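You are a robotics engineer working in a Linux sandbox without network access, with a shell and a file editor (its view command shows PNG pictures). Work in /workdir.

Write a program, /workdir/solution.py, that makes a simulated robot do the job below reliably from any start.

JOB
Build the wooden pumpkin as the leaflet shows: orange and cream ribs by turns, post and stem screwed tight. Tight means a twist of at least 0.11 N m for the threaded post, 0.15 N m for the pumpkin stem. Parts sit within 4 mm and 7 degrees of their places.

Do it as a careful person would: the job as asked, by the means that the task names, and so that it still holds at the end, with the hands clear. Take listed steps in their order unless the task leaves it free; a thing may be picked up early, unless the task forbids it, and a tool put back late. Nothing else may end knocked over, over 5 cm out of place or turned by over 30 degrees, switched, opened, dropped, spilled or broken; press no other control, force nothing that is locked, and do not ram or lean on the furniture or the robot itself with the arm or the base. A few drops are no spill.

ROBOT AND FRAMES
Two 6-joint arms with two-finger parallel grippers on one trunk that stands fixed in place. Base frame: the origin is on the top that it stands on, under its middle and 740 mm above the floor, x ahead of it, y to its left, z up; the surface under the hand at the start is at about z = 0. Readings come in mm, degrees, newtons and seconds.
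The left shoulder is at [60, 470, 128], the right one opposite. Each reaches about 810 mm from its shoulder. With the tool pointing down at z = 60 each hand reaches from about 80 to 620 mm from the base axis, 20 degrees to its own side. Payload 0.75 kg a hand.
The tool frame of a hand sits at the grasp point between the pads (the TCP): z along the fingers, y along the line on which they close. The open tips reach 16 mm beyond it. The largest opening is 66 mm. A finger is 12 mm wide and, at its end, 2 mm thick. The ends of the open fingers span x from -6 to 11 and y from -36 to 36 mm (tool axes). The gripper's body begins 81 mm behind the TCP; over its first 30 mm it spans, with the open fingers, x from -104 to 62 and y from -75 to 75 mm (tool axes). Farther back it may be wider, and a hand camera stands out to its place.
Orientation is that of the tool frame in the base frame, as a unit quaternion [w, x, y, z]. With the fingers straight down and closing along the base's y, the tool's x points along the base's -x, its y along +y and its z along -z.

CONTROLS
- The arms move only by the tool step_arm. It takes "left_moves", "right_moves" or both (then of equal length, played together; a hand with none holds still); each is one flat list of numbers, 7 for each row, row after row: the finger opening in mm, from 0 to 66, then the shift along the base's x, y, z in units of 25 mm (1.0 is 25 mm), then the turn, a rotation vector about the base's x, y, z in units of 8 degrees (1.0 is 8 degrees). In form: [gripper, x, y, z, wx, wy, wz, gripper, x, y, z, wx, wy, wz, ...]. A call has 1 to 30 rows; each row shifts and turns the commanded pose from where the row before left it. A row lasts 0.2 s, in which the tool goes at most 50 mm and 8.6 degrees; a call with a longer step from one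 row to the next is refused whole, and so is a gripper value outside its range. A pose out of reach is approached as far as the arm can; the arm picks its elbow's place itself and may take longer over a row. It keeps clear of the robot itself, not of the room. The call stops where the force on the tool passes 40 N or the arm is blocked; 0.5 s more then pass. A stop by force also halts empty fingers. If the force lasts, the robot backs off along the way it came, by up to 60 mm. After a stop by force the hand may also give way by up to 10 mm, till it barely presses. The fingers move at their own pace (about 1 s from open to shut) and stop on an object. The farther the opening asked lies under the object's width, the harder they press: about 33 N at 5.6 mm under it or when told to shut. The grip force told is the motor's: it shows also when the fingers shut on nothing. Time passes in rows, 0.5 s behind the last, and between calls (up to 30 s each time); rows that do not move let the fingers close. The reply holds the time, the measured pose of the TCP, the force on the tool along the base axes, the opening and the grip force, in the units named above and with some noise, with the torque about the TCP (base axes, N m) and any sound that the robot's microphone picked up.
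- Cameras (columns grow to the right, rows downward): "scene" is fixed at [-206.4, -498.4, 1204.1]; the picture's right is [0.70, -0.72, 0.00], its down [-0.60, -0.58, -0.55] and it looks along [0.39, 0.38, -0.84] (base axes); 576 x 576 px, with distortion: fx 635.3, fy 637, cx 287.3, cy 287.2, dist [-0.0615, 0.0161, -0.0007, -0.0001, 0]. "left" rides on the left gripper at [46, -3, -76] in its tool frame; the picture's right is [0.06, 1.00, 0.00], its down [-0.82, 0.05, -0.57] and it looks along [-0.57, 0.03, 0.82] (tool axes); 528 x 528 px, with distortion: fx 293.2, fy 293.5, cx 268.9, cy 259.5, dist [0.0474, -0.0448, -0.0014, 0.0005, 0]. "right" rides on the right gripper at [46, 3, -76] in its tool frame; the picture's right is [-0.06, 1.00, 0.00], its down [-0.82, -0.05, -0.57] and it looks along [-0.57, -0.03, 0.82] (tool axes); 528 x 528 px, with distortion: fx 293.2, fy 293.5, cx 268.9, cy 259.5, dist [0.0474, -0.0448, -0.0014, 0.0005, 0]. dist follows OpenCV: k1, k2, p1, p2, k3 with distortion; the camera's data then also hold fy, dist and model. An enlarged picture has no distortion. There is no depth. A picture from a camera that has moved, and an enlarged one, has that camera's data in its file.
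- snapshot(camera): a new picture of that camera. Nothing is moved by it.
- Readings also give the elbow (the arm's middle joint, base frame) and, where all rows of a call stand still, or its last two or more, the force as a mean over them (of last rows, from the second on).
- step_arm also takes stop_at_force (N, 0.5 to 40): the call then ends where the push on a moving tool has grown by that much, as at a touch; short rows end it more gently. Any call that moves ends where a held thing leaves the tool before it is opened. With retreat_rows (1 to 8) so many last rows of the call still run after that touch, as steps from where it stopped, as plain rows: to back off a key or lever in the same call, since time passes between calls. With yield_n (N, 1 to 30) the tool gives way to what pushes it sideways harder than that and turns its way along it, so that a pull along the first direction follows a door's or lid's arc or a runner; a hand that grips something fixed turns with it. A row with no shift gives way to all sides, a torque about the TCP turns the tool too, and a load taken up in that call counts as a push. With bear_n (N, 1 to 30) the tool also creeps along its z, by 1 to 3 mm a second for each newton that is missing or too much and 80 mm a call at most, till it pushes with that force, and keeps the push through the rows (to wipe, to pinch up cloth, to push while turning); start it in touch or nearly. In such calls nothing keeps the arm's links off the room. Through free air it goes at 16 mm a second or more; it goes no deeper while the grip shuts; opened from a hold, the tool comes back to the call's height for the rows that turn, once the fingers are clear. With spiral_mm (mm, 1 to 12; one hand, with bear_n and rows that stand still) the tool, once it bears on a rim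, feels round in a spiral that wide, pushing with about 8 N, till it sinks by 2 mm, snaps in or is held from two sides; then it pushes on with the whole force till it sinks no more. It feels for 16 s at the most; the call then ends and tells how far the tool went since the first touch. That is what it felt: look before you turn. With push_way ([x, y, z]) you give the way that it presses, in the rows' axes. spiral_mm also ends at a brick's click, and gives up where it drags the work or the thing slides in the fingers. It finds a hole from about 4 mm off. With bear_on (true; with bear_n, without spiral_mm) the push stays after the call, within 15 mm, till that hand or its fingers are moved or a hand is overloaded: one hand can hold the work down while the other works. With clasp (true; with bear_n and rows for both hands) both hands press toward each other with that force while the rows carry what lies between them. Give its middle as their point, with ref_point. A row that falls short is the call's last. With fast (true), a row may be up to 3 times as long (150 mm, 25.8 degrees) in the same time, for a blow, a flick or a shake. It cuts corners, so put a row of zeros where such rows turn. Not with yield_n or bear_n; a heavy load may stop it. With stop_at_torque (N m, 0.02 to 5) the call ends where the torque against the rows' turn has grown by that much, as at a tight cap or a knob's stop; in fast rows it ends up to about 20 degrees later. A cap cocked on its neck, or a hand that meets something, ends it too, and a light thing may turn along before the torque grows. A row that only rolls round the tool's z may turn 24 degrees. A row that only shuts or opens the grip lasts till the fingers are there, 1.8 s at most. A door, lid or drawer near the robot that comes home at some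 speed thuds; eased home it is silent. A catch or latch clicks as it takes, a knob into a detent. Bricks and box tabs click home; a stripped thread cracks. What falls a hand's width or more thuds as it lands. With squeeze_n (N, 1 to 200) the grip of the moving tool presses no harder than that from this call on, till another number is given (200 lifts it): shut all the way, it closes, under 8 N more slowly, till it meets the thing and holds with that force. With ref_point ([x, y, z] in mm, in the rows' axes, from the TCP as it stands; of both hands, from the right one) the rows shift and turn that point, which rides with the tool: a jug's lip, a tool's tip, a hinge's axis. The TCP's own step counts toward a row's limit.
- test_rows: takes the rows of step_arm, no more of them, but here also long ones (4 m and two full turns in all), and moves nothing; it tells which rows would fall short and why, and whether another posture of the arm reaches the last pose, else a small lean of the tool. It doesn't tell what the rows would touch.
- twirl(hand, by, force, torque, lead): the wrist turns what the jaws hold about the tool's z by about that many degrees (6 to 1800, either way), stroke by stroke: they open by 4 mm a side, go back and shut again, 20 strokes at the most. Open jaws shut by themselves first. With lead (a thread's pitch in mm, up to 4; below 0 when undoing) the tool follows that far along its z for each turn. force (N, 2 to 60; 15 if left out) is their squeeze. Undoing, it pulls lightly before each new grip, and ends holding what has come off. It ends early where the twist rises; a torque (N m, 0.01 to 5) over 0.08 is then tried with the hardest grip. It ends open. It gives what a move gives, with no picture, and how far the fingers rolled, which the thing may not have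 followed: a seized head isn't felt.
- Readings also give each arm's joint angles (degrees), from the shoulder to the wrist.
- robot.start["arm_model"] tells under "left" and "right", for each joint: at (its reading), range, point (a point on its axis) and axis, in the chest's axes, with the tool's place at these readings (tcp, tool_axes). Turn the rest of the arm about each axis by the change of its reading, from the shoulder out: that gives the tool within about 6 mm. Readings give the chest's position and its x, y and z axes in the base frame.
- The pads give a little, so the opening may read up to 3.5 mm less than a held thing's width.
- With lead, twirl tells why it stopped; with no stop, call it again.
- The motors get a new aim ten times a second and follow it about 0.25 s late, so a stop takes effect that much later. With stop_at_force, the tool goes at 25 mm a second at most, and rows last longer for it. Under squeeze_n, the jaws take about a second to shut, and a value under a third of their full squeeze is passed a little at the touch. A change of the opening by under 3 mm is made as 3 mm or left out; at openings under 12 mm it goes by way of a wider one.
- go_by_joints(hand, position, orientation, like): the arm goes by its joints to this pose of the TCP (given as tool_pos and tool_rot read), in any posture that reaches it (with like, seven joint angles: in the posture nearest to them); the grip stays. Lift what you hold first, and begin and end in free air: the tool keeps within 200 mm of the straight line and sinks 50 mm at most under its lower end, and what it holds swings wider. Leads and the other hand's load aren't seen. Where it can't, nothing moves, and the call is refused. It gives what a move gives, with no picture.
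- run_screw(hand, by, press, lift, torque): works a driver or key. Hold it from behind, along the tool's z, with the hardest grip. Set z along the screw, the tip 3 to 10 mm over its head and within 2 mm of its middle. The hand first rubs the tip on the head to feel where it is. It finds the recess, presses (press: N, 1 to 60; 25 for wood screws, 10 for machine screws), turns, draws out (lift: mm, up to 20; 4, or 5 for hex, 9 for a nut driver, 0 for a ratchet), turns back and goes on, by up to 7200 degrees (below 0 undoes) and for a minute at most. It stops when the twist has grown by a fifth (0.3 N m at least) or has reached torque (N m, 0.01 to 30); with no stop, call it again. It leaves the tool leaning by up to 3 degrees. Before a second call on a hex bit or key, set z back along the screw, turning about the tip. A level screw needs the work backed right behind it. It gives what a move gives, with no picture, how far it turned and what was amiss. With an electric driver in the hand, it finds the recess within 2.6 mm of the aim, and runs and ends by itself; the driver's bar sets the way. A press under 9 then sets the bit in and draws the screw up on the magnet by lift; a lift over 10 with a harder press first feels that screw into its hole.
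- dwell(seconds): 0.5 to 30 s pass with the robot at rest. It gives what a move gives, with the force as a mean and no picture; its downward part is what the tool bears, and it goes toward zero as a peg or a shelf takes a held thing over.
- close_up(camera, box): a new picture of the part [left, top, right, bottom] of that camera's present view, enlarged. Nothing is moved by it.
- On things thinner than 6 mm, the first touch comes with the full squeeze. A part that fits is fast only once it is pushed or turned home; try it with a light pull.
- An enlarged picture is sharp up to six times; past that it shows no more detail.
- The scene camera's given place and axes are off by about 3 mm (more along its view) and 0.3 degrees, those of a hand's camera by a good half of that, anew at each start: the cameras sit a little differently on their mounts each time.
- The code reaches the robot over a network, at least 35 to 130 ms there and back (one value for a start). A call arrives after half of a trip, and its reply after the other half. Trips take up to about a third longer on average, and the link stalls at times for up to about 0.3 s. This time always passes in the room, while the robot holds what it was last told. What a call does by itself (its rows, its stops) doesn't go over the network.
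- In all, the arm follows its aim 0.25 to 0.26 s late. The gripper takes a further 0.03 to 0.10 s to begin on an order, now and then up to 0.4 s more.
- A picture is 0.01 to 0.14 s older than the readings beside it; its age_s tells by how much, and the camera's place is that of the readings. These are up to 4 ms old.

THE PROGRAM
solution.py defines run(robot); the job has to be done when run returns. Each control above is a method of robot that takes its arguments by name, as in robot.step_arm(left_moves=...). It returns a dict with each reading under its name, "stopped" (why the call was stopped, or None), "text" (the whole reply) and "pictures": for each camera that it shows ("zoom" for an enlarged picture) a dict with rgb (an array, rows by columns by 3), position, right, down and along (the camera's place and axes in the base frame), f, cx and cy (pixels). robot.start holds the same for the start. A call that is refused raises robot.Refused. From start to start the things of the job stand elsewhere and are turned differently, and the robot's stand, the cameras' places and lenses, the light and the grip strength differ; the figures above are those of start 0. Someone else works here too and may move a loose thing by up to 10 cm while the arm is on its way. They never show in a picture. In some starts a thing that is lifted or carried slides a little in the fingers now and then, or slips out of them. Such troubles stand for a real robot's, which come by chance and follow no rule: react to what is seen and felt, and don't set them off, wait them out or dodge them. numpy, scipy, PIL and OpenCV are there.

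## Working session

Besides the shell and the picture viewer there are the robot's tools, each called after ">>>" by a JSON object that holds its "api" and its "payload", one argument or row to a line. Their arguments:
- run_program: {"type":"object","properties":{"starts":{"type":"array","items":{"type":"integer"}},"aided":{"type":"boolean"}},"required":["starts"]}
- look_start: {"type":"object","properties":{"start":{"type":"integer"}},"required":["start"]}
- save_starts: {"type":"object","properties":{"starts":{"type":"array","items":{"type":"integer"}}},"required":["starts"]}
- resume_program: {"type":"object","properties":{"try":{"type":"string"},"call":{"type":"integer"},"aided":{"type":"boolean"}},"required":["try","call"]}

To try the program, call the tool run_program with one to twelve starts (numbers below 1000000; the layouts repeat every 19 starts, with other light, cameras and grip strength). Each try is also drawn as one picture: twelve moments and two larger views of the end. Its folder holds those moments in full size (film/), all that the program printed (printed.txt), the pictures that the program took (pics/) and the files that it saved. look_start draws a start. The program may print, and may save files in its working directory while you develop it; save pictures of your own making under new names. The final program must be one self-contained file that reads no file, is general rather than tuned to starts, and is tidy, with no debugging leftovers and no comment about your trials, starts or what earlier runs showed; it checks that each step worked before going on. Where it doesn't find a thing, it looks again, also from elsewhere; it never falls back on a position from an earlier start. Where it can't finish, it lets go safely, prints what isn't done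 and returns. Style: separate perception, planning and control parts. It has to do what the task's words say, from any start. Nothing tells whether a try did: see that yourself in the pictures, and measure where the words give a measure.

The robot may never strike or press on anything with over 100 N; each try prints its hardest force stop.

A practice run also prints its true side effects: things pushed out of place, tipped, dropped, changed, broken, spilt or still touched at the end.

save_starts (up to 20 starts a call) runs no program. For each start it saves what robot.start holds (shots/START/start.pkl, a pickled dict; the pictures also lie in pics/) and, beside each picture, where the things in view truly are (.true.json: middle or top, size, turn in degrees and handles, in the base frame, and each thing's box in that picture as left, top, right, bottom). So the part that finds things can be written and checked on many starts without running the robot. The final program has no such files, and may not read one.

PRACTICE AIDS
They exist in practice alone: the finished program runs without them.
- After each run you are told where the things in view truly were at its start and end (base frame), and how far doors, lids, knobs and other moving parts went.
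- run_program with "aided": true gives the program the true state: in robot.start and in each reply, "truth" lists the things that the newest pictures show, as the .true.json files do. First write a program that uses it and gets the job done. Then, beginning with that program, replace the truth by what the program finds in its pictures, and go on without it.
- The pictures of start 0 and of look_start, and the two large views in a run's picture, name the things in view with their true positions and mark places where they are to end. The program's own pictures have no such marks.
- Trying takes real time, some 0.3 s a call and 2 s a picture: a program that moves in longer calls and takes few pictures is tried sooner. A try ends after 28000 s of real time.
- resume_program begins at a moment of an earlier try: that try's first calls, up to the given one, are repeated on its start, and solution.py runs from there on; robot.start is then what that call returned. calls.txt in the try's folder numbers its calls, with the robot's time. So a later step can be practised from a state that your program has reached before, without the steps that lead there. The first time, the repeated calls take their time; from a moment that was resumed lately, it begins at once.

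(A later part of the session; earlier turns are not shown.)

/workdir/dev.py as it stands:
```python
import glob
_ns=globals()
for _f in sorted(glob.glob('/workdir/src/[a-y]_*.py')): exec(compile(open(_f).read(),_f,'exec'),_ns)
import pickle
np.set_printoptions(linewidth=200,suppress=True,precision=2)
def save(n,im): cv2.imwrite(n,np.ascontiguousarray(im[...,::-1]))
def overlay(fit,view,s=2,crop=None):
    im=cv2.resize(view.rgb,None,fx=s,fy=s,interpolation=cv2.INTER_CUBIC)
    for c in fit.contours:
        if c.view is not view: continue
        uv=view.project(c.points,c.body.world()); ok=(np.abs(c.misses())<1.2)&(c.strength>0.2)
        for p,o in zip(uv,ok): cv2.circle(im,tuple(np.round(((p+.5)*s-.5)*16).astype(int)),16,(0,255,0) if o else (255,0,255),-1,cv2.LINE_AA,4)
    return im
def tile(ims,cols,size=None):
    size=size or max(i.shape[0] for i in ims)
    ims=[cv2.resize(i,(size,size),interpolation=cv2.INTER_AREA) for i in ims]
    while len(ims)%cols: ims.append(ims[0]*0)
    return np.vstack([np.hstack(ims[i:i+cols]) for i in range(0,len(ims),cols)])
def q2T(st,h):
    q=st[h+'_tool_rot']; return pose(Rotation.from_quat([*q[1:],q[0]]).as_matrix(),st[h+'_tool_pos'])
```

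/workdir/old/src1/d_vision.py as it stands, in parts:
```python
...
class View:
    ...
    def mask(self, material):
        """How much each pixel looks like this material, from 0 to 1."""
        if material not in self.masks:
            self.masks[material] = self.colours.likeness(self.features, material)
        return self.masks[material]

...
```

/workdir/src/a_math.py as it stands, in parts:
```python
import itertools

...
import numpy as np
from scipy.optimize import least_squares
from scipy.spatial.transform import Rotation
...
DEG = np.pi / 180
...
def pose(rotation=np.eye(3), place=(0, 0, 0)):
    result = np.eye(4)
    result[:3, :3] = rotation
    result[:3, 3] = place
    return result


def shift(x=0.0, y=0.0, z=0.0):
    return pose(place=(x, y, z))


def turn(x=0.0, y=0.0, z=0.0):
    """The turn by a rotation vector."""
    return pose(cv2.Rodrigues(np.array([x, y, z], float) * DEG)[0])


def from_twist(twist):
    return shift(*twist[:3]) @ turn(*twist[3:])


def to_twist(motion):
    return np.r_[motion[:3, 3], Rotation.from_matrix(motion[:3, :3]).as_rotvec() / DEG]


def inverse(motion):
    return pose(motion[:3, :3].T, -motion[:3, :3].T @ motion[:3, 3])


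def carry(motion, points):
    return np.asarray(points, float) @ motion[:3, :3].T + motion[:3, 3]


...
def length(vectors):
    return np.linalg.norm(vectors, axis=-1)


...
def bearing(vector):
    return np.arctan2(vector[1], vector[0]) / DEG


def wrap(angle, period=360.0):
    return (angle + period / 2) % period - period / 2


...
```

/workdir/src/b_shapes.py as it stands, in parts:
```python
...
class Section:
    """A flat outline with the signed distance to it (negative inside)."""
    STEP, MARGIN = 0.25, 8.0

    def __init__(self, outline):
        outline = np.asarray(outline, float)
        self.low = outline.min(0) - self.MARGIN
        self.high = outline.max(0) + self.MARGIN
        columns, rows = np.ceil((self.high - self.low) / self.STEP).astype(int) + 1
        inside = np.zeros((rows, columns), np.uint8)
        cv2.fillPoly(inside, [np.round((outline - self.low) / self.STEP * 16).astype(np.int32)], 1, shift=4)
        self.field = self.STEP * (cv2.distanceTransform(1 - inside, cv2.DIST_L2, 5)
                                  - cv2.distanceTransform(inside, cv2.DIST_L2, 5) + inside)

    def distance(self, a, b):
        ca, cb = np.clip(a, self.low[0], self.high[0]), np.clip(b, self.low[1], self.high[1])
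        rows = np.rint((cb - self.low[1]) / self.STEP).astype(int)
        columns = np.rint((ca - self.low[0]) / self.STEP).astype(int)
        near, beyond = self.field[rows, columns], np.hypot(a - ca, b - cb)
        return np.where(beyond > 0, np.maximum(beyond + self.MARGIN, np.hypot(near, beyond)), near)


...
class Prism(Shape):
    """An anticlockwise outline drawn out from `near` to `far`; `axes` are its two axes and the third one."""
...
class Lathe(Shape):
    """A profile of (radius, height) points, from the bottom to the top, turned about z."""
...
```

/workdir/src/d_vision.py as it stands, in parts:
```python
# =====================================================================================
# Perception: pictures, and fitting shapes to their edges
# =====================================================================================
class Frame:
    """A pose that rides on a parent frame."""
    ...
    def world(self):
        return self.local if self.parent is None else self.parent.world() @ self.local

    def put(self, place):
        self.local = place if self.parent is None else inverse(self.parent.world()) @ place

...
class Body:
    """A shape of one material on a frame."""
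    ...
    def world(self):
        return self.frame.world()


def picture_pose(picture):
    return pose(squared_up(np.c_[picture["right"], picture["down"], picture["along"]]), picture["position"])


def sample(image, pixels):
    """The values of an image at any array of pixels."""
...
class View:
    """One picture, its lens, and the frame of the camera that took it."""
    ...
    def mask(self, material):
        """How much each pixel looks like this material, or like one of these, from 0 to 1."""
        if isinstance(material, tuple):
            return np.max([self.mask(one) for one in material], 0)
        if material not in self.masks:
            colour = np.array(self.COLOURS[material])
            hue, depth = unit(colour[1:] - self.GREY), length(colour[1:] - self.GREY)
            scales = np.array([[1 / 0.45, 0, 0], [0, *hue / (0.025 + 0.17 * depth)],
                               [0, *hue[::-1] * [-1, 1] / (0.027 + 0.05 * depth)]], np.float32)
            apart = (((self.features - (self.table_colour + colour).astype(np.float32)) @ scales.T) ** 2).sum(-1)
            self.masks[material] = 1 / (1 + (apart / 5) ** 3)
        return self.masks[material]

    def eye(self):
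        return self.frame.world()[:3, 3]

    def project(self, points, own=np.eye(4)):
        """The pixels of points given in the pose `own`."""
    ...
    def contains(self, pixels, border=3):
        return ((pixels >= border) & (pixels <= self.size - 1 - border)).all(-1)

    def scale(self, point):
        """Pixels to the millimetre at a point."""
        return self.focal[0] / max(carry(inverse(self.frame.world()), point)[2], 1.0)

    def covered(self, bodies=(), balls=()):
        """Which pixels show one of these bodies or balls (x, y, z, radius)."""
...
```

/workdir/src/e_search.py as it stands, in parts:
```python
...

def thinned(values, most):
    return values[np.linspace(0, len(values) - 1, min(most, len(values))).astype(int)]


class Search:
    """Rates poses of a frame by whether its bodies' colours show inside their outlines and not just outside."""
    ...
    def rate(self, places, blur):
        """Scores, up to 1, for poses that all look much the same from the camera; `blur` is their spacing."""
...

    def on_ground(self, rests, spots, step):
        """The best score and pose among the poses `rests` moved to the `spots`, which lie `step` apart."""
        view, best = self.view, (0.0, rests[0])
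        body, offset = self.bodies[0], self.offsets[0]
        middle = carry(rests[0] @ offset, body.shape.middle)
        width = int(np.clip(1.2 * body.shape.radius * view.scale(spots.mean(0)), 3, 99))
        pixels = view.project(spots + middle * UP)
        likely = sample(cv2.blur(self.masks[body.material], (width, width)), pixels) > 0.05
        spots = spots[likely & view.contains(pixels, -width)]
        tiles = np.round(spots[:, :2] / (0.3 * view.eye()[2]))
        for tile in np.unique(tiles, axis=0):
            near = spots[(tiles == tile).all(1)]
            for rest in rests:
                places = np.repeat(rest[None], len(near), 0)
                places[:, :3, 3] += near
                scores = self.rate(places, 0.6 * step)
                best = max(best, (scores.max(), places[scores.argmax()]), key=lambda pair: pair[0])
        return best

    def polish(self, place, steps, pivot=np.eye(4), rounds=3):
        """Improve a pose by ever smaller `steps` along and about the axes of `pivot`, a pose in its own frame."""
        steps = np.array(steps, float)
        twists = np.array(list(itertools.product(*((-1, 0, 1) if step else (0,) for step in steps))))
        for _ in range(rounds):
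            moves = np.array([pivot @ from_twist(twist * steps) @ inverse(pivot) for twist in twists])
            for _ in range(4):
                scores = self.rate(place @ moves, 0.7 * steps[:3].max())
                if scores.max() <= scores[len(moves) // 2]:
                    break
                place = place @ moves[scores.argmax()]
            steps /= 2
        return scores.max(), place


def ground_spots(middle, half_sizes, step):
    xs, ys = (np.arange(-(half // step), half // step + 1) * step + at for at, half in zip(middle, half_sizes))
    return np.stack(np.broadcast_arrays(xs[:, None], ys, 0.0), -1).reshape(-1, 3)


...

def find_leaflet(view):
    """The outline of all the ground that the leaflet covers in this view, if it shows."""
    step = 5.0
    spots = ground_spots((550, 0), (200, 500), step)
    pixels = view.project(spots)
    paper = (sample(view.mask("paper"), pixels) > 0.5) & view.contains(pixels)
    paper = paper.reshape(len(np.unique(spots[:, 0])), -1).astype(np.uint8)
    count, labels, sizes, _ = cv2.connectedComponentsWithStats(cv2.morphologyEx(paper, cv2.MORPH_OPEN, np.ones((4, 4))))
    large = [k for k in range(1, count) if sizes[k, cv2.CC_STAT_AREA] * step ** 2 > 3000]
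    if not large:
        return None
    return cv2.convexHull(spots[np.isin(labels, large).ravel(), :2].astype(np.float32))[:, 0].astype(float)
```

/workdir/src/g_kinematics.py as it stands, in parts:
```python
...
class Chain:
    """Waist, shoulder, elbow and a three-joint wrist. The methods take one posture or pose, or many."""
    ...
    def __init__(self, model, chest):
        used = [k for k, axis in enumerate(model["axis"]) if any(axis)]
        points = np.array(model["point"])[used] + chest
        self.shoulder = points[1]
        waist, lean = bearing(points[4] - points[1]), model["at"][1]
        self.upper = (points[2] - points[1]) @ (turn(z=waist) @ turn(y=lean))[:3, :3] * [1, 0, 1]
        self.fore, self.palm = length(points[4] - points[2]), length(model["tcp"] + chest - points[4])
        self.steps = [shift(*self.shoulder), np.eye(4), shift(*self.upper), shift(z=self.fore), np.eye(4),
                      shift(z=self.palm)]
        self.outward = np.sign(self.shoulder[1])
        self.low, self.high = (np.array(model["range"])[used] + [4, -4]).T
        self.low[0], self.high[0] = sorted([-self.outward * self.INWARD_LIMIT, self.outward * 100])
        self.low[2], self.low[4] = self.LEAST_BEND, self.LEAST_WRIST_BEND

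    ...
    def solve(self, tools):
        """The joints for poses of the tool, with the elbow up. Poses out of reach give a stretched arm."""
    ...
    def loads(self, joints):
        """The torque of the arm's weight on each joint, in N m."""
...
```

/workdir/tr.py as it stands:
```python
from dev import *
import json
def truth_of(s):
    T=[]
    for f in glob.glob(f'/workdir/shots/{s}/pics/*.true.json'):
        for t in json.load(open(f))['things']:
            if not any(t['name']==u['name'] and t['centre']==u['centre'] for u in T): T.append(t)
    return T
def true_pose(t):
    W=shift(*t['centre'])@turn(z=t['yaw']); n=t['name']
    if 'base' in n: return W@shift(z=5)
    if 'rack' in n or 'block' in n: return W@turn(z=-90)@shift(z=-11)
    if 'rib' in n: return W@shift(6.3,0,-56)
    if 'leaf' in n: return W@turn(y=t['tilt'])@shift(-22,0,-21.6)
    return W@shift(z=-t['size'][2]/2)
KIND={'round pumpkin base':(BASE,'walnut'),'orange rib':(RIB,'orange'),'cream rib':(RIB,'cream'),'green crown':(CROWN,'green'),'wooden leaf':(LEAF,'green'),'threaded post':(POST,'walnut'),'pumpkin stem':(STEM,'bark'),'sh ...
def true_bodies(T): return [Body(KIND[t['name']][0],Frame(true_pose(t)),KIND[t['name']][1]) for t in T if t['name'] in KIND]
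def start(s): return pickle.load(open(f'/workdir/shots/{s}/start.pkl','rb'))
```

View /workdir/v/a.png

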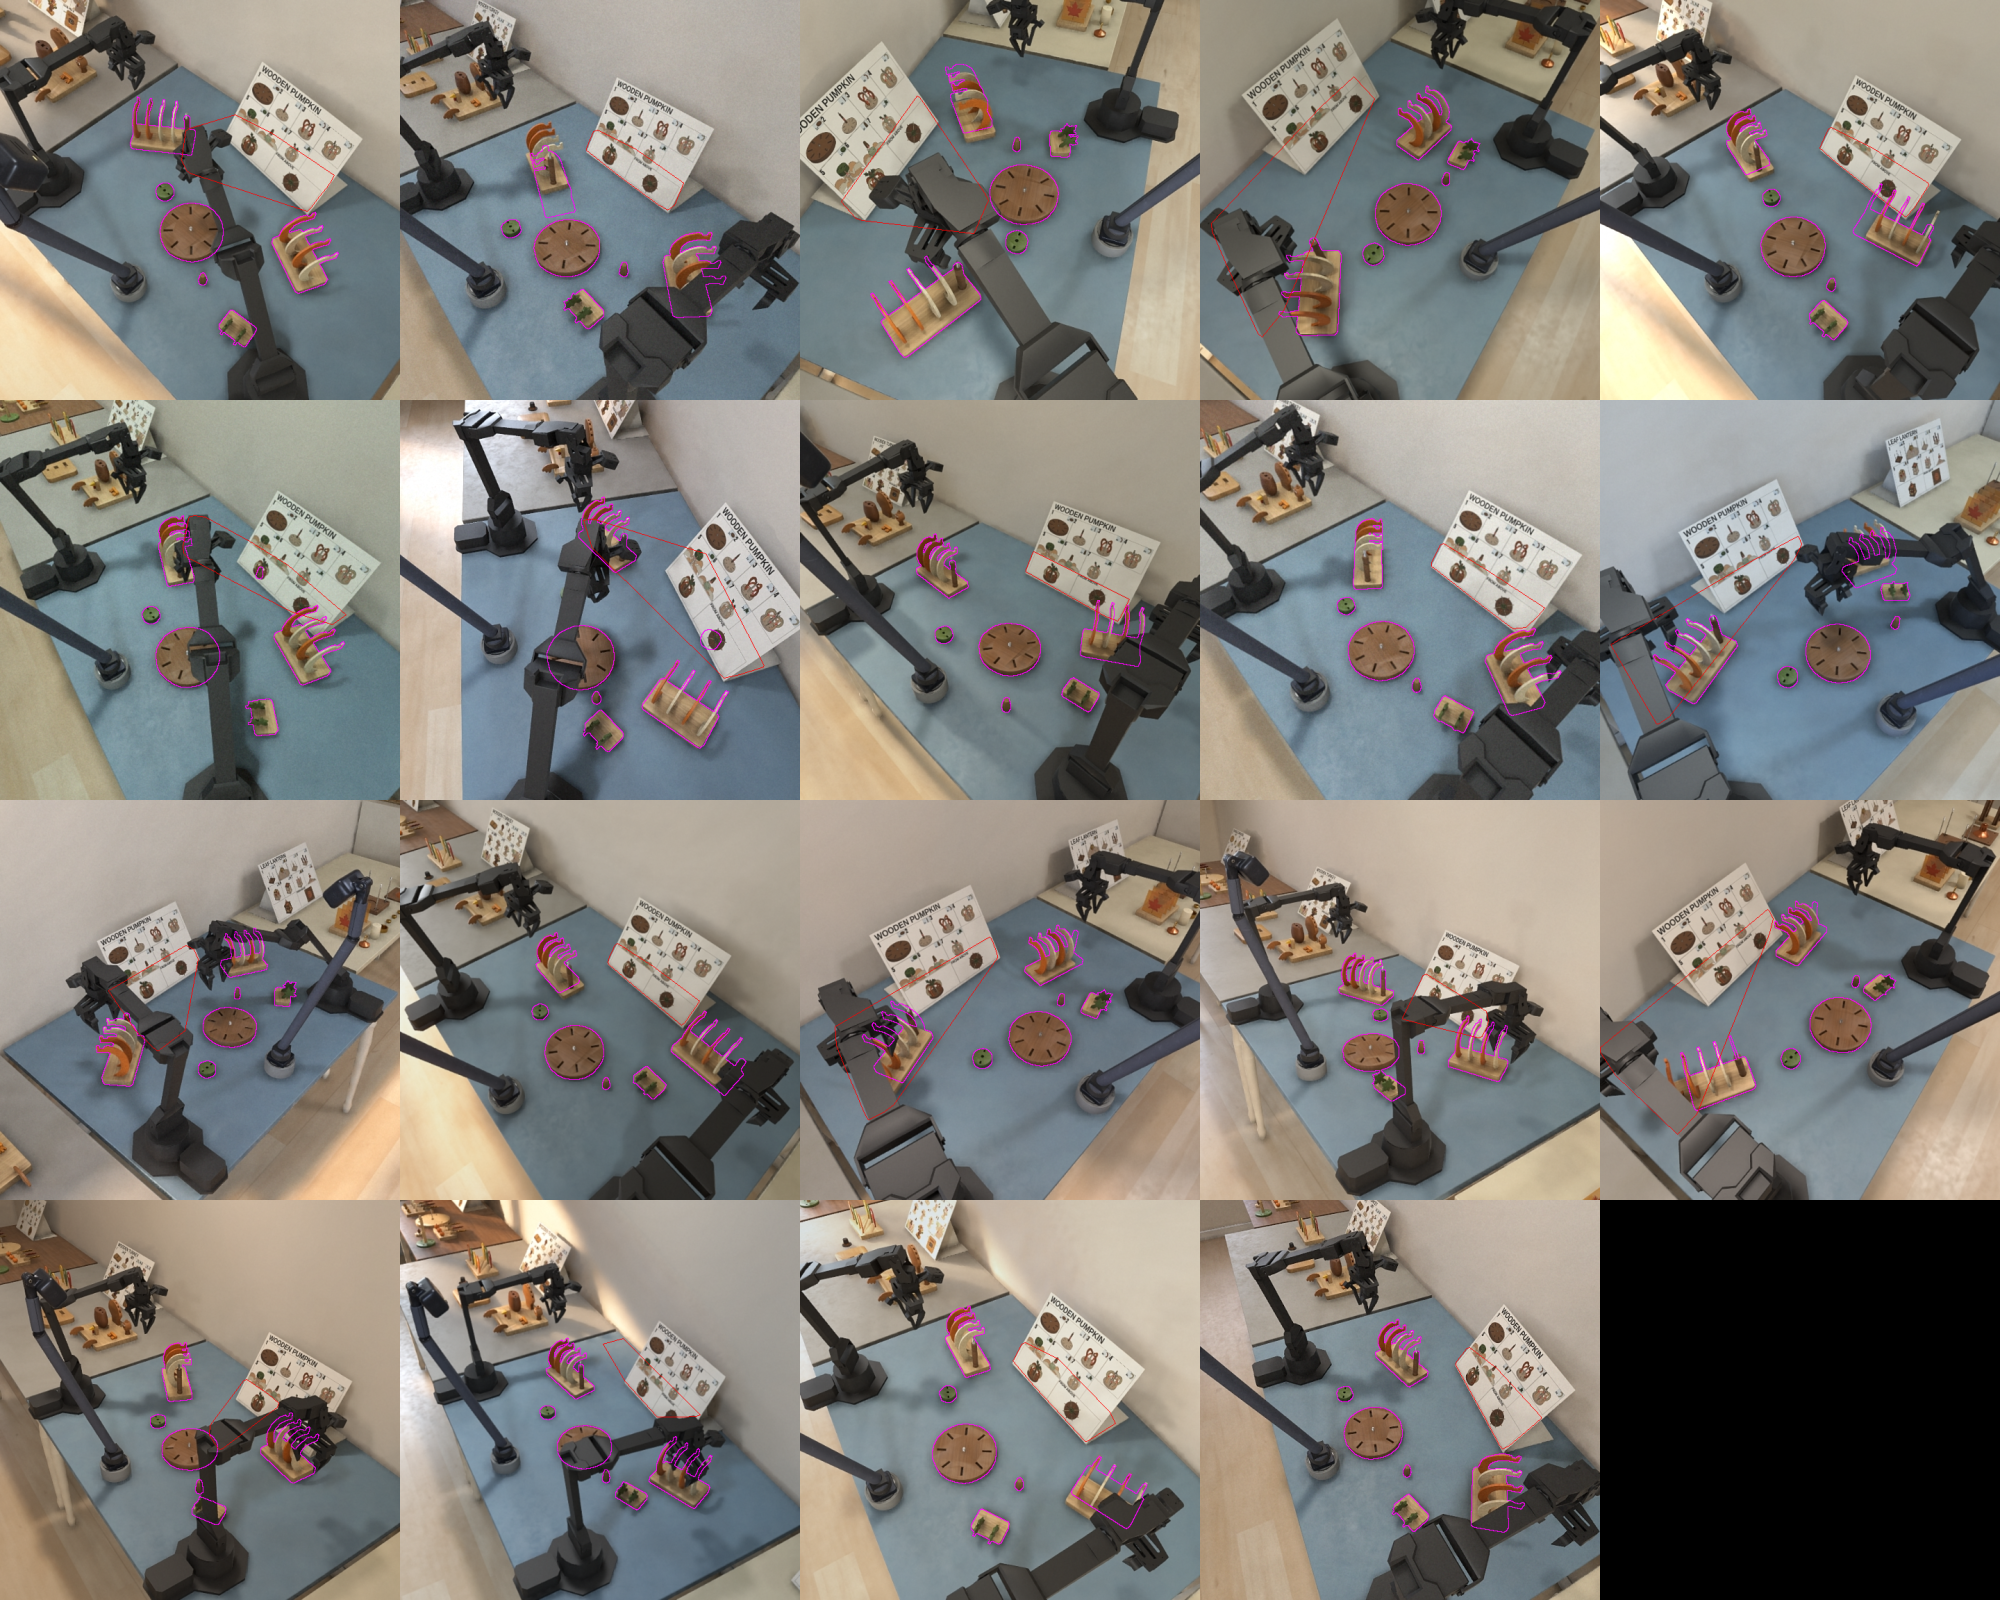

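```bash
cd /workdir; python - <<'EOF'
s=open('src/e_search.py').read()
a=s.index('    def on_ground('); b=s.index('    def polish(')
s=s[:a]+'''    def on_ground(self, rests, spots, step, turn_step):
        """The best score and pose among the poses `rests`, `turn_step` apart, moved to the `spots`, `step` apart."""
        view, body, found = self.view, self.bodies[0], []
        middle = carry(rests[0] @ self.offsets[0], body.shape.middle)
        width = int(np.clip(1.2 * body.shape.radius * view.scale(spots.mean(0)), 3, 99))
        pixels = view.project(spots + middle * UP)
        likely = sample(cv2.blur(self.masks[body.material], (width, width)), pixels) > 0.08
        spots = spots[likely & view.contains(pixels, -width)]
        tiles = np.round(spots[:, :2] / (0.3 * view.eye()[2]))
        for tile in np.unique(tiles, axis=0):
            near = spots[(tiles == tile).all(1)]
            for rest in rests:
                places = np.repeat(rest[None], len(near), 0)
                places[:, :3, 3] += near
                scores = self.rate(places, 0.6 * step)
                found.append((scores.max(), places[scores.argmax()]))
        steps = [step / 2, step / 2, 0, 0, 0, turn_step / 2]
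        found = [self.polish(place, steps, inverse(pose(place[:3, :3])) @ shift(*(place[:3, :3] @ middle * 0)))
                 for _, place in sorted(found, key=first, reverse=True)[:5]]
        return max(found, key=first, default=(0.0, rests[0]))

'''.replace("inverse(pose(place[:3, :3])) @ shift(*(place[:3, :3] @ middle * 0))","pose(place[:3, :3].T)")+s[b:]
s=s.replace('''def thinned(''','''def first(items):
    return items[0]


def thinned(''')
s=s.replace('''def find_leaflet(view):''','''def find_leaflet(view, unseen):''').replace('''sample(view.mask("paper"), pixels)''','''sample(view.mask("paper") * ~unseen, pixels)''')
open('src/e_search.py','w').write(s)
s=open('src/d_vision.py').read()
s=s.replace('''        """How much each pixel looks like this material, or like one of these, from 0 to 1."""
        if isinstance(material, tuple):
            return np.max([self.mask(one) for one in material], 0)
''','''        """How much each pixel looks like this material, from 0 to 1."""
''')
open('src/d_vision.py','w').write(s)
EOF
cat > m15.py <<'EOF'
from tr import *
import time,sys
for s in range(19):
    p=start(s)['pictures']['scene']; v=View(p,Frame(picture_pose(p))); T=true_bodies(truth_of(s)); t0=time.time(); known=[]; out=''
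    def holder(shape,kids):
        f=Frame(np.eye(4)); return f,[Body(shape,f,'pine')]+[Body(sh,Frame(shift(0,y,z),f),m) for sh,m,y,z in kids]
    def single(shape,m):
        f=Frame(np.eye(4)); return f,[Body(shape,f,m)]
    o,c='orange','cream'
    for name,(f,B),z,ys,step in(('base',single(BASE,'walnut'),24,[0],10),('long',holder(LONG_RACK,[(RIB,R,y,22) for R,y in zip((o,o,c,c),(-88,-44,0,44))]+[(POST,'walnut',88,6)]),0,range(0,360,12),12),('short',holder(SHORT_RACK,[(RIB,R,y,22) for R,y in zip((o,c,o,c),(-66,-22,22,66))]),0,range(0,360,12),12)):
        S=Search(v,f,B,taken=v.covered(known)); sc,P=S.on_ground([shift(z=z)@turn(z=y) for y in ys],ground_spots((340,0),(300,520),step),step,12 if len(ys)>1 else 0)
        f.put(P)
        if name=='base': known+=B
        tb=[b for b in T if b.shape is B[0].shape]
        e=(length(tb[0].world()[:2,3]-P[:2,3]),wrap(bearing(P[:,0])-bearing(tb[0].world()[:,0]),45 if name=='base' else 360)*(name not in('crown','stem'))) if tb else (np.nan,np.nan)
        out+=f' | {name} {sc:.2f} {e[0]:4.0f} {e[1]:4.0f} {P[:2,3].round()}'
    print(f'{s:2d}',out,f'{time.time()-t0:.1f}s')
EOF
python m15.py
```

```text
 0  | base 0.77   14   -1 [254. -18.] | long 0.48   13    1 [450. 318.] | short 0.63   10   -1 [ 406. -315.] 4.3s
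 1  | base 0.96    8   -3 [256. -11.] | long 0.46   13   -1 [403. 324.] | short 0.39  631   20 [396. 303.] 4.5s
 2  | base 0.90    1   -7 [261. -64.] | long 0.55    1    1 [364. 331.] | short 0.55    5   -1 [ 511. -304.] 4.7s
 3  | base 0.94    2   13 [240. -22.] | long 0.55    3   -0 [304. 302.] | short 0.61    3   -1 [ 360. -306.] 4.7s
 4  | base 0.91    3   18 [228. -50.] | long 0.46    5   -1 [379. 340.] | short 0.66    3    0 [ 474. -262.] 5.2s
 5  | base 0.71    1    4 [212. -78.] | long 0.38    3   -1 [394. 291.] | short 0.62    2    0 [ 506. -268.] 4.6s
 6  | base 0.57    6    3 [229. -78.] | long 0.35   11    2 [402. 334.] | short 0.60  nan  nan [ 455. -295.] 3.9s
 7  | base 0.93    7   -8 [262. -68.] | long 0.53  nan  nan [346. 372.] | short 0.51    6   -0 [ 485. -300.] 4.7s
 8  | base 0.93    5   11 [232. -16.] | long 0.49  nan  nan [433. 300.] | short 0.53    5   -0 [ 442. -342.] 4.9s
 9  | base 0.89   10    3 [236. -21.] | long 0.61    7   -1 [466. 311.] | short 0.38  nan  nan [457. 331.] 4.1s
10  | base 0.95   13   20 [238. -38.] | long 0.52   11    0 [402. 330.] | short 0.47  nan  nan [ 448. -393.] 5.0s
11  | base 0.93    5  -14 [248.  -1.] | long 0.47    8    1 [411. 319.] | short 0.60  nan  nan [ 551. -289.] 4.5s
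12  | base 0.95    8  -19 [244. -44.] | long 0.42    8    0 [488. 314.] | short 0.66    9    0 [ 436. -323.] 5.6s
13  | base 0.83    2    9 [215. -24.] | long 0.61    3    0 [424. 366.] | short 0.61    4    0 [ 478. -281.] 5.6s
14  | base 0.96    6   20 [191. -61.] | long 0.49    5    1 [369. 332.] | short 0.60    9    1 [ 514. -266.] 4.9s
15  | base 0.61    5  -20 [258. -50.] | long 0.47   10   -1 [437. 331.] | short 0.42    8    0 [ 504. -282.] 5.0s
16  | base 0.40   10   18 [269. -62.] | long 0.50  nan  nan [388. 321.] | short 0.43    9    0 [ 471. -365.] 4.9s
17  | base 0.83    5  -12 [255.  -5.] | long 0.45  nan  nan [463. 375.] | short 0.36  708  -29 [460. 354.] 3.8s
18  | base 0.93    9   16 [184.  36.] | long 0.54   11    0 [407. 294.] | short 0.49    8   -1 [ 402. -323.] 4.7s
```

```bash
cd /workdir; cat > src/f_world.py <<'EOF'
# =====================================================================================
# What is known of the table
# =====================================================================================

Grasp = namedtuple("Grasp", "place width cost")


def grasp(x, z, lean, width, cost=0.0, heading=0.0):
    """Both ways round of a grasp that closes along y and comes from above, leaning toward +x."""
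    return [Grasp(turn(z=heading) @ shift(x, 0, z) @ turn(y=180 + lean) @ turn(z=flip), width,
                  cost + (min(abs(lean), 90) / 35) ** 2) for flip in (0, 180)]


def edge_grasps(x, z, across, width):
    """Grasps with the fingertips on the edges of a plate that lies flat; they close at an angle to its x."""
    return [Grasp(shift(x, 0, z) @ turn(y=-across) @ turn(x=side) @ turn(z=flip) @ shift(z=-14.5), width, 10.0)
            for side in (90, -90) for flip in (90, -90)]


class Kind:
    """How a part is held and put in: `tip` goes in first, `depth` deep; a `round` part may be turned at will."""

    def __init__(self, shapes, grasps, tip, depth, rests, round=False):
        self.shapes, self.grasps, self.depth, self.rests, self.round = shapes, sum(grasps, []), depth, rests, round
        self.tip = np.array(tip, float)
        self.turns = [turn(z=angle) for angle in (range(0, 360, 15) if round else [0])]
        points = np.concatenate([shape.points for shape in shapes])
        self.points = points[np.unique(np.round(points / 9), axis=0, return_index=True)[1]]


PLATE_RESTS = [shift(z=3) @ turn(x=side) for side in (90, -90)]
RIB_KIND = Kind([RIB], [
    *(grasp(-8, 117, lean, 6) for lean in (-30, -20, -10, 0, 10, 20, 30)),
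    *(grasp(9, 108, lean, 6, 0.2) for lean in (10, 20, 30, 40, 50)),
    *(grasp(25, 86, lean, 6, 0.6) for lean in (40, 55, 70)),
    *(grasp(-28, 116, lean, 6, 1.0) for lean in (-45, -30, -15)),
    grasp(31, 58, 90, 6, 3.0), edge_grasps(29.7, 58, 0, 26.3), edge_grasps(21, 26, -27, 27)],
    tip=(0, 0, -RIB_TENON), depth=RIB_TENON, rests=PLATE_RESTS)
LEAF_KIND = Kind([LEAF], [
    *(grasp(20, 35, lean, 6) for lean in (-20, -10, 0, 10, 20)),
    *(grasp(27, 32, lean, 6, 0.3) for lean in (30, 45, 60)),
    grasp(33, 24, 90, 6, 2.0), edge_grasps(6.5, 10, -38, 12)],
    tip=(0, 0, -LEAF_TENON), depth=LEAF_TENON, rests=PLATE_RESTS)
POST_KIND = Kind([POST, POST_STUD], [
    *(grasp(0, 114, lean, 20) for lean in (0, 10, 20, 30)),
    *(grasp(0, height, lean, 20, 1.0) for height in (55, 75) for lean in (45, 60, 75, 90))],
    tip=(0, 0, 0), depth=STUD_HEIGHT, rests=[shift(z=10) @ turn(y=90)], round=True)
STEM_KIND = Kind([STEM], [
    *(grasp(0, 25, lean, 23) for lean in (0, 10, 20, 30)),
    *(grasp(0, 14, lean, 24, 1.0) for lean in (60, 75, 90, 105))],
    tip=(0, 0, 0), depth=POST_HEIGHT - CROWN_SEAT - CROWN_HEIGHT, rests=[np.eye(4), shift(z=12.5) @ turn(y=96)],
    round=True)
CROWN_KIND = Kind([CROWN], [
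    grasp(0, height, lean, 58, cost, heading) for heading in range(0, 360, 15)
    for height, lean, cost in ((22, 0, 0), (22, 12, 0), (21, 25, 0), (10, 90, 2), (-1, 180, 2))],
    tip=(0, 0, 10), depth=POST_HEIGHT - POST_WOOD, rests=[np.eye(4), shift(z=CROWN_HEIGHT) @ turn(x=180)])


class Thing:
    """A part, a holder or the base. Things that stand in another one, or are held, ride on its frame."""

    def __init__(self, name, shapes, material, kind=None, holder=None, place=np.eye(4)):
        self.name, self.material, self.kind = name, material, kind
        self.frame = Frame(place, holder and holder.frame)
        self.bodies = [Body(shape, self.frame, None if count else material) for count, shape in enumerate(shapes)]
        self.body = self.bodies[0]

    def world(self):
        return self.frame.world()


class World:
    """The things of the job, as far as they have been found, and the fixed obstacles."""

    def __init__(self, shoulders):
        def part(name, kind, material, holder=None, along=0.0, height=0.0):
            return Thing(name, kind.shapes, material, kind, holder, shift(0, along * HOLDER_PITCH, height))

        self.base = Thing("base", [BASE, STUD], "walnut", place=shift(z=BASE_TOP))
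        self.holders = long_rack, short_rack, block = [Thing(name, [shape], "pine") for name, shape in (
            ("long rack", LONG_RACK), ("short rack", SHORT_RACK), ("leaf block", LEAF_BLOCK))]
        self.ribs = [part(f"{colour} rib", RIB_KIND, colour, rack, start + k, HOLDER_TOP)
                     for rack, start, colours in ((long_rack, -2, "orange orange cream cream"),
                                                  (short_rack, -1.5, "orange cream orange cream"))
                     for k, colour in enumerate(colours.split())]
        self.leaves = [part("leaf", LEAF_KIND, "green", block, along, HOLDER_TOP) for along in (-0.5, 0.5)]
        self.post = part("post", POST_KIND, "walnut", long_rack, 2, POST_FOOT)
        self.crown, self.stem = part("crown", CROWN_KIND, "green"), part("stem", STEM_KIND, "bark")
        self.things = [self.base, *self.holders, *self.ribs, *self.leaves, self.post, self.crown, self.stem]
        self.missing = {thing for thing in self.things if thing.frame.parent is None}
        pedestal = Lathe([(105, 0), (105, 20), (72, 30), (62, 150)], spacing=20, sides=12)
        self.fixtures = [Body(Lathe([(48, 0), (48, 70), (26, 90), (26, 900)], spacing=40, sides=12), Frame(np.eye(4))),
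                         *(Body(pedestal, Frame(shift(x, y))) for x, y, _ in shoulders)]

    def add_obstacle(self, outline, height):
        self.fixtures.append(Body(Prism(outline, 0, height, spacing=40), Frame(np.eye(4))))

    def group(self, thing):
        """A thing and all that rides on it."""
        return [thing] + [other for other in self.things if other is not thing and thing.frame in other.frame.chain()]

    def carrier(self, thing):
        """The thing that stands on the table and bears this one; else this one."""
        return next((other for other in self.things if other.frame is thing.frame.chain()[-1]), thing)

    def bodies(self, without=()):
        return self.fixtures + [body for thing in self.things for body in thing.bodies
                                if thing not in without and self.carrier(thing) not in self.missing]


EOF
cat >> src/g_kinematics.py <<'EOF'
class Calibration:
    """How far the joints truly are from their readings, how much they give under load, and where the camera sits."""
    SPREAD = np.array([0.4, 0.5, 0.6, 3, 3, 3] + [1e-3, 0.04, 0.06, 0.5, 0.5, 1e-3] + [1.7] * 3 + [0.17] * 3)

    def __init__(self, chain, mount):
        self.chain, self.given_mount, self.values = chain, mount, np.zeros(len(self.SPREAD))

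    def true(self, read):
        return read + self.values[:6] + self.values[6:12] * self.chain.loads(read)

    def read(self, true):
        guess = true - self.values[:6]
        return guess + true - self.true(guess)

    def mount(self):
        return self.given_mount @ from_twist(self.values[12:])


Sighting = namedtuple("Sighting", "calibration read camera covariance")


def calibrate(sightings, base):
    """Fit the arms to the camera poses that were seen relative to the base. Gives the base's pose and the misfits."""
    calibrations = list(dict.fromkeys(sighting.calibration for sighting in sightings))
    noise = np.diag([0.3] * 3 + [0.1] * 3) ** 2
    weights = [np.linalg.inv(np.linalg.cholesky(sighting.covariance + noise)) for sighting in sightings]

    def misfits(values):
        for calibration, own in zip(calibrations, values[3:].reshape(len(calibrations), -1)):
            calibration.values = own * Calibration.SPREAD
        place = base @ shift(10 * values[0], 10 * values[1]) @ turn(z=3 * values[2])
        return place, np.array([weight @ to_twist(inverse(place @ camera) @ own.chain.tool(own.true(read)) @ own.mount())
                                for weight, (own, read, camera, _) in zip(weights, sightings)])

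    start = np.concatenate([np.zeros(3)] + [own.values / Calibration.SPREAD for own in calibrations])
    result = least_squares(lambda values: np.r_[misfits(values)[1].ravel(), values], start, loss="soft_l1", f_scale=2.5,
                           max_nfev=12)
    place, left = misfits(result.x)
    return place, length(left)


EOF
cat > src/h_planning.py <<'EOF'
# =====================================================================================
# Planning: clear paths, viewpoints and grasps
# =====================================================================================

OPEN = 66.0
LEVERS = np.array([8.0, 8.0, 7.0, 3.5, 4.5, 2.0])
UPPER_ARM = np.array([(0, 0, z, 42) for z in (70, 120, 170, 220, 265)] + [(25, 0, 295, 42)], float)
FOREARM = np.array([(0, 0, 0, 46), (0, 0, 50, 42), (0, 0, 100, 36), (0, 0, 145, 36), (0, 0, 190, 40),
                    (0, 0, 240, 46), (0, 0, 295, 50)], float)
PALM = np.array([(0, 0, -170, 40), (0, 0, -135, 36), (48, 0, -80, 16), (-48, 0, -125, 16), (-79, 0, -112, 30),
                 *((x, y, -100, 21) for x in (-11, 11) for y in (-36, -12, 12, 36))], float)
FINGER = np.array([(side * (5.5 + 0.28 * depth - radius), radius, 16 - depth, radius)
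                   for depth, radius in ((1.5, 1.5), (6, 2.1), (11, 2.9), (17, 3.9), (24, 5), (33, 6.5), (44, 8.5),
                                         (57, 11), (76, 19)) for side in (-1, 0, 1)])


def hand_balls(opening):
    """The gripper as balls (x, y, z, radius) in the tool frame."""
    finger = FINGER + [0, opening / 2, 0, 0]
    return np.r_[PALM, finger, finger * [1, -1, 1, 1]]


def placed(balls, places):
    """The balls in each of these poses."""
    middles = balls[:, :3] @ np.swapaxes(places[..., :3, :3], -1, -2) + places[..., None, :3, 3]
    return np.concatenate([middles, np.broadcast_to(balls[:, 3:], middles.shape[:-1] + (1,))], -1)


def arm_balls(chain, joints, opening):
    links = chain.links(joints)
    return np.concatenate([placed(UPPER_ARM, links[..., 1, :, :]), placed(FOREARM, links[..., 2, :, :]),
                           placed(hand_balls(opening), links[..., 5, :, :])], -2)


def gaps(balls, others):
    """The least gap between each set of balls and the other set, or the other sets one by one."""
    squares = ((balls[..., :3] ** 2).sum(-1)[..., None] + (others[..., :3] ** 2).sum(-1)[..., None, :]
               - 2 * balls[..., :3] @ np.swapaxes(others[..., :3], -1, -2))
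    return (np.sqrt(np.maximum(squares, 0)) - balls[..., 3:] - others[..., None, :, 3]).min((-1, -2))


def travel_length(joints):
    """About how far the hand goes when the joints change by so much."""
    return length(joints * LEVERS)


def between(start, goal, step):
    count = int(travel_length(goal - start) / step) + 2
    return start + np.linspace(0, 1, count)[:, None] * (goal - start)


class Space:
    """The room that an arm has among some bodies and the other arm's balls, with the points of its load."""
    FAR, MARGIN = 40.0, 22.0
    TABLE_WIDTH, TABLE_DEPTH, SIDE_HEIGHT = 590.0, 740.0, 230.0

    def __init__(self, chain, opening, bodies, others, load=np.zeros((0, 3))):
        self.chain, self.opening, self.others = chain, opening, others
        self.load = np.c_[load, np.ones(len(load))]
        self.bodies = [(body.shape, inverse(body.world()), carry(body.world(), body.shape.middle)) for body in bodies]

    def clearance(self, joints):
        joints = np.atleast_2d(joints)
        balls = np.concatenate([arm_balls(self.chain, joints, self.opening), placed(self.load, self.chain.tool(joints))], 1)
        upper, balls = balls[:, :len(UPPER_ARM)], balls[:, len(UPPER_ARM):]
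        x, y, z, radius = np.moveaxis(balls, -1, 0)
        room = np.min([z, self.TABLE_DEPTH - x, np.maximum(self.TABLE_WIDTH - np.abs(y), z - self.SIDE_HEIGHT)], 0)
        room = np.minimum(room - radius, self.FAR)
        for shape, into, middle in self.bodies:
            near = length(balls[..., :3] - middle) - radius - shape.radius < room
            if near.any():
                room[near] = np.minimum(room[near], shape.distance(carry(into, balls[near, :3])) - radius[near])
        room = np.minimum(room.min(1), gaps(balls[:, len(FOREARM):], upper))
        return np.minimum(room, gaps(balls, self.others)) if len(self.others) else room

    def path(self, start, goal, random):
        """Postures from start to goal that keep clear, less so near cramped ends; None if none are found."""
        ends = np.array([start, goal])
        end_room = self.clearance(ends) - 2

        def clear(one, other):
            for joints in (between(one, other, 45.0), between(one, other, 8.0)):
                need = (end_room + 0.12 * travel_length(joints[:, None] - ends)).min(1)
                if (self.clearance(joints) < np.minimum(need, self.MARGIN)).any():
                    return False
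            return True

        corners = [start, goal] if clear(start, goal) else self._explore(start, goal, clear, random)
        if corners is None:
            return None
        for _ in range(30 if len(corners) > 2 else 0):
            dense = [joints for pair in zip(corners, corners[1:]) for joints in between(*pair, 60.0)[:-1]] + [goal]
            one, other = sorted(random.integers(len(dense), size=2))
            if other > one + 1 and clear(dense[one], dense[other]):
                corners = dense[:one + 1] + dense[other:]
        return np.concatenate([between(*pair, 4.0)[:-1] for pair in zip(corners, corners[1:])] + [[goal]])

    def _explore(self, start, goal, clear, random):
        """Grow trees of clear moves from both ends till they meet."""
        trees = [[(start, None)], [(goal, None)]]

        def nearest(tree, joints):
            return tree[np.argmin(travel_length(np.array([node[0] for node in tree]) - joints))]

        def branch(node):
            return [] if node is None else [node[0]] + branch(node[1])

        for count in range(900):
            tree, other = trees[count % 2], trees[1 - count % 2]
            aim = tree[random.integers(len(tree))][0] + random.normal(size=6) * random.choice([15, 50, 120]) / LEVERS
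            aim = np.clip(aim + random.random() * np.array([0, -14, 5, 0, 9, 0]), self.chain.low, self.chain.high)
            parent = nearest(tree, aim)
            if clear(parent[0], aim):
                tree.append((aim, parent))
                meeting = nearest(other, aim)
                if clear(aim, meeting[0]):
                    corners = branch(tree[-1])[::-1] + branch(meeting)
                    return corners[::-1] if count % 2 else corners
        return None


def straight(chain, start, goal):
    """Postures that take the tool along the straight line between two poses."""
    twist = to_twist(inverse(start) @ goal)
    parts = np.linspace(0, 1, int(length(twist) / 2) + 2)
    return chain.solve(np.array([start @ from_twist(part * twist) for part in parts]))


def strain(chain, joints):
    """A cost that grows toward the joints' limits and is infinite beyond them."""
    room = chain.room(joints)
    return np.where(room < 0, np.inf, (np.maximum(18 - room, 0) / 10) ** 2)


def viewpoints(chain, mount, target, distances, elevations, rolls=(0,)):
    """The postures in which the hand's camera has the target just beyond the open fingers, and the tool's poses."""
    tools = np.array([
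        shift(*target) @ turn(z=heading) @ turn(y=90 + elevation) @ turn(z=roll) @ shift(z=-distance) @ turn(y=12)
        @ shift(*-mount[:3, 3]) for heading in range(0, 360, 15) for elevation in elevations
        for distance in distances for roll in rolls])
    joints = chain.solve(tools)
    reached = chain.room(joints) > 3
    return joints[reached], tools[reached]


def opening_for(grasp):
    return min(OPEN, grasp.width + 20)


Hold = namedtuple("Hold", "cost grasp place joints")
BACK_OFF = shift(z=-42)


def holds(chain, kind, places, rise):
    """For each grasp, the ways that an arm can hold a part at one of the places, come there and lift it; best first."""
    places = np.array([place @ spin for place in places for spin in kind.turns])
    tools = places[None] @ np.array([grasp.place for grasp in kind.grasps])[:, None]
    joints = chain.solve(np.array([tools, tools @ BACK_OFF, shift(z=rise) @ tools]))
    costs = strain(chain, joints).mean(0) + (joints[0, ..., 5] / 130) ** 2 + (joints[0, ..., 3] / 100) ** 2
    costs[np.abs(joints - joints[0]).max((0, -1)) > 45] = np.inf
    return [[Hold(costs[g, p], grasp, places[p], joints[:, g, p]) for p in np.argsort(costs[g]) if costs[g, p] < np.inf]
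            for g, grasp in enumerate(kind.grasps)]


def clear_hold(choices, chain, bodies, least=2.5):
    """The best of some holds, all with one grasp, in which the hand touches nothing; a close call costs more."""
    if not choices:
        return None
    space = Space(chain, opening_for(choices[0].grasp), bodies, ())
    room = space.clearance(np.concatenate([hold.joints[:2] for hold in choices])).reshape(-1, 2).min(1)
    return min((hold._replace(cost=hold.cost + max(0, 9 - gap) / 4) for hold, gap in zip(choices, room) if gap > least),
               key=first, default=None)


def meetings(giver, given, taker, taken, random):
    """Postures of two arms in which both hold one part, by the grasps `given` and `taken`; best first."""
    places = np.array([pose(rotation, (x, y, z)) for rotation in Rotation.random(400, random_state=random).as_matrix()
                       for x, y, z in random.uniform((260, -120, 200), (430, 120, 320), (6, 3))]) @ inverse(taken.place)
    giving = giver.solve(np.array([places @ given.place, places @ given.place @ BACK_OFF @ BACK_OFF]))
    taking = taker.solve(np.array([places @ taken.place, places @ taken.place @ BACK_OFF @ BACK_OFF]))
    costs = sum(strain(chain, joints).sum(0) + (joints[0, :, 3:] ** 2 / [100 ** 2, 200 ** 2, 130 ** 2]).sum(1)
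                + np.where(np.abs(joints[1] - joints[0]).max(1) > 45, np.inf, 0)
                for chain, joints in ((giver, giving), (taker, taking)))
    return [(giving[:, k], taking[:, k]) for k in np.argsort(costs)[:40] if costs[k] < np.inf]


EOF
cat > src/i_control.py <<'EOF'
# =====================================================================================
# Control
# =====================================================================================

class Trouble(Exception):
    """A step did not work."""


class Dropped(Trouble):
    """The held part has left the fingers."""


class Arm:
    """Moves one arm. Poses and postures are true ones; the joints' play is taken up ahead of each move."""
    PLAY = np.array([0.3, 0.6, 0.4, 0.08, 0.08, 0.25])
    LEAST_STEP = np.array([0.16, 0.2, 0.2, 0, 0, 0])
    ROWS, ROW_MM, ROW_DEGREES = 30, 34.0, 7.0

    def __init__(self, robot, side):
        self.robot, self.side, start = robot, side, robot.start
        self.chain = Chain(start["arm_model"][side], np.array(start["chest position"]))
        self.calibration = Calibration(self.chain, inverse(self._read_pose(start)) @ picture_pose(start["pictures"][side]))
        self.tool, self.fix = Frame(np.eye(4)), np.eye(4)
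        self.part = self.grasp = None
        self.opening = start[f"{side}_opening"]
        self._note(start)
        self._rebase()

    def _read_pose(self, reply):
        w, x, y, z = reply[f"{self.side}_tool_rot"]
        return pose(Rotation.from_quat([x, y, z, w]).as_matrix(), reply[f"{self.side}_tool_pos"])

    def _note(self, reply):
        self.gap, self.force = reply[f"{self.side}_opening"], np.array(reply[f"{self.side}_ft_force"])
        self._note_pose(self._read_pose(reply))

    def _note_pose(self, read_pose):
        self.read = self.chain.solve(read_pose)
        self.refresh()

    def note_picture(self, picture):
        self._note_pose(picture_pose(picture) @ inverse(self.calibration.given_mount))

    def _rebase(self):
        self.command, self.wanted, self.play, self.pressing = self.read, self.read, np.zeros(6), False

    def refresh(self):
        self.joints = self.calibration.true(self.read)
        self.tool.local = self.fix @ self.chain.tool(self.joints)

    def keep_fit(self):
        """Keep what a fit has found of the tool's pose, for the moves nearby."""
        self.fix = self.tool.local @ inverse(self.chain.tool(self.joints))

    def balls(self):
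        balls = arm_balls(self.chain, self.joints, self.gap)
        return placed(balls, self.fix)

    def follow(self, path, room=None, pace=1.0, pressing=False):
        """Go through a dense row of postures, slowly at its ends and where there is little room."""
        tools = self.chain.tool(path)
        turns = Rotation.from_matrix(tools[1:, :3, :3] @ np.swapaxes(tools[:-1, :3, :3], 1, 2)).magnitude() / DEG
        steps = np.maximum(length(np.diff(tools[:, :3, 3], axis=0)), turns * self.ROW_MM / self.ROW_DEGREES) + 1e-6
        gone = np.cumsum(steps) - steps / 2
        speeds = np.minimum(pace * self.ROW_MM, 4 + 0.6 * np.minimum(gone, steps.sum() - gone))
        if room is not None:
            speeds = np.minimum(speeds, np.maximum(6, 1.1 * minimum_filter1d(room, 15)[1:]))
        times = np.r_[0, np.cumsum(steps / speeds)]
        moments = np.linspace(0, times[-1], int(times[-1]) + 2)[1:]
        postures = self.calibration.read(np.array([np.interp(moments, times, joint) for joint in path.T]).T)
        if not self.pressing:
            self.wanted = self.read
        self.pressing = pressing
        for group in np.array_split(postures, 1 + len(postures) // self.ROWS):
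            self._play([self._row(posture) for posture in group] + [self._row(group[-1])])

    def _row(self, wanted):
        play = np.clip(self.play + 6 * (wanted - self.wanted), -self.PLAY, self.PLAY)
        command = self.command + wanted - self.wanted + play - self.play
        before, after = self.chain.tool([self.command, command])
        self.command, self.wanted, self.play = command, wanted, play
        spin = Rotation.from_matrix(after[:3, :3] @ before[:3, :3].T).as_rotvec() / DEG
        return [self.opening, *(after[:3, 3] - before[:3, 3]) / 25, *spin / 8]

    def _play(self, rows, **options):
        reply = self.robot.step_arm(**{f"{self.side}_moves": [float(value) for row in rows for value in row]}, **options)
        self._note(reply)
        short = any("out of reach" in key for key in reply)
        if reply["stopped"] or short:
            self._rebase()
        if self.part and not self.holding():
            raise Dropped(f"the {self.part.name} slipped out of the {self.side} hand")
        if reply["stopped"] or short:
            raise Trouble(f"the {self.side} arm stopped: {reply['stopped'] or 'out of reach'}")
        return reply

    def holding(self):
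        return self.gap > self.grasp.width - max(3.5, 0.3 * self.grasp.width)

    def grip(self, opening):
        if opening != self.opening:
            self.opening = opening
            self._play([[opening, 0, 0, 0, 0, 0, 0]])

    def slide(self, place, pace=0.4, pressing=False):
        """Take the tool straight to a pose."""
        start = self.chain.tool(self.calibration.true(self.wanted) if self.pressing else self.joints)
        path = straight(self.chain, start, inverse(self.fix) @ place)
        if self.chain.room(path).min() < min(self.chain.room(path[0]), -2.5) or np.abs(np.diff(path, axis=0)).max() > 20:
            raise Trouble(f"the {self.side} arm can't go straight there")
        self.follow(path, pace=pace, pressing=pressing)

    def settle(self, place, tip=(0, 0, 0), within=0.5):
        """Bring the tool to a pose nearby. The wrist makes up for the big joints' sticking, as seen at `tip`."""
        aim = inverse(self.fix) @ place
        goal, scale = self.chain.solve(aim), np.array([within, within, 3 * within, 0.6, 0.6, 0.6])

        def miss(joints):
            tool = self.chain.tool(joints)
            return np.r_[carry(tool, tip) - carry(aim, tip), to_twist(tool @ inverse(aim))[3:]] / scale

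        for _ in range(6):
            if np.abs(miss(self.joints)).max() < 1:
                return
            joints = np.where(np.abs(goal - self.joints) > self.LEAST_STEP, goal, self.joints)
            slopes = np.array([miss(joints + 0.1 * step) - miss(joints) for step in np.eye(6)[3:]]).T / 0.1
            joints[3:] -= np.linalg.lstsq(slopes, miss(joints), rcond=None)[0]
            if np.abs(joints - self.joints).max() < 0.06:
                return
            self.follow(between(self.joints, joints, 1.0))

    def twirl(self, **options):
        reply = self.robot.twirl(hand=self.side, **options)
        self._note(reply)
        self._rebase()
        self.opening = min(OPEN, self.gap)
        return reply


EOF
sed -i 's/^import itertools$/import itertools\nfrom collections import namedtuple/; s/^from scipy.optimize import least_squares$/from scipy.ndimage import minimum_filter1d\nfrom scipy.optimize import least_squares, linear_sum_assignment/' src/a_math.py
python - <<'EOF'
s=open('/workdir/src/b_shapes.py').read()
s=s.replace('''    STEP, MARGIN = 0.25, 8.0

    def __init__(self, outline):
        outline = np.asarray(outline, float)
''','''    MARGIN = 45.0

    def __init__(self, outline):
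        outline = np.asarray(outline, float)
        self.step = max(0.25, np.ptp(outline, axis=0).max() / 600)
''').replace('self.STEP','self.step')
open('/workdir/src/b_shapes.py','w').write(s)
EOF
time python -c "
from dev import *
print(len(RIB_KIND.points),len(POST_KIND.points),len(CROWN_KIND.points),len(hand_balls(3)))"
```

```text
63 124 79 67
real	0m0.808s
user	0m0.686s
sys	0m0.150s
```

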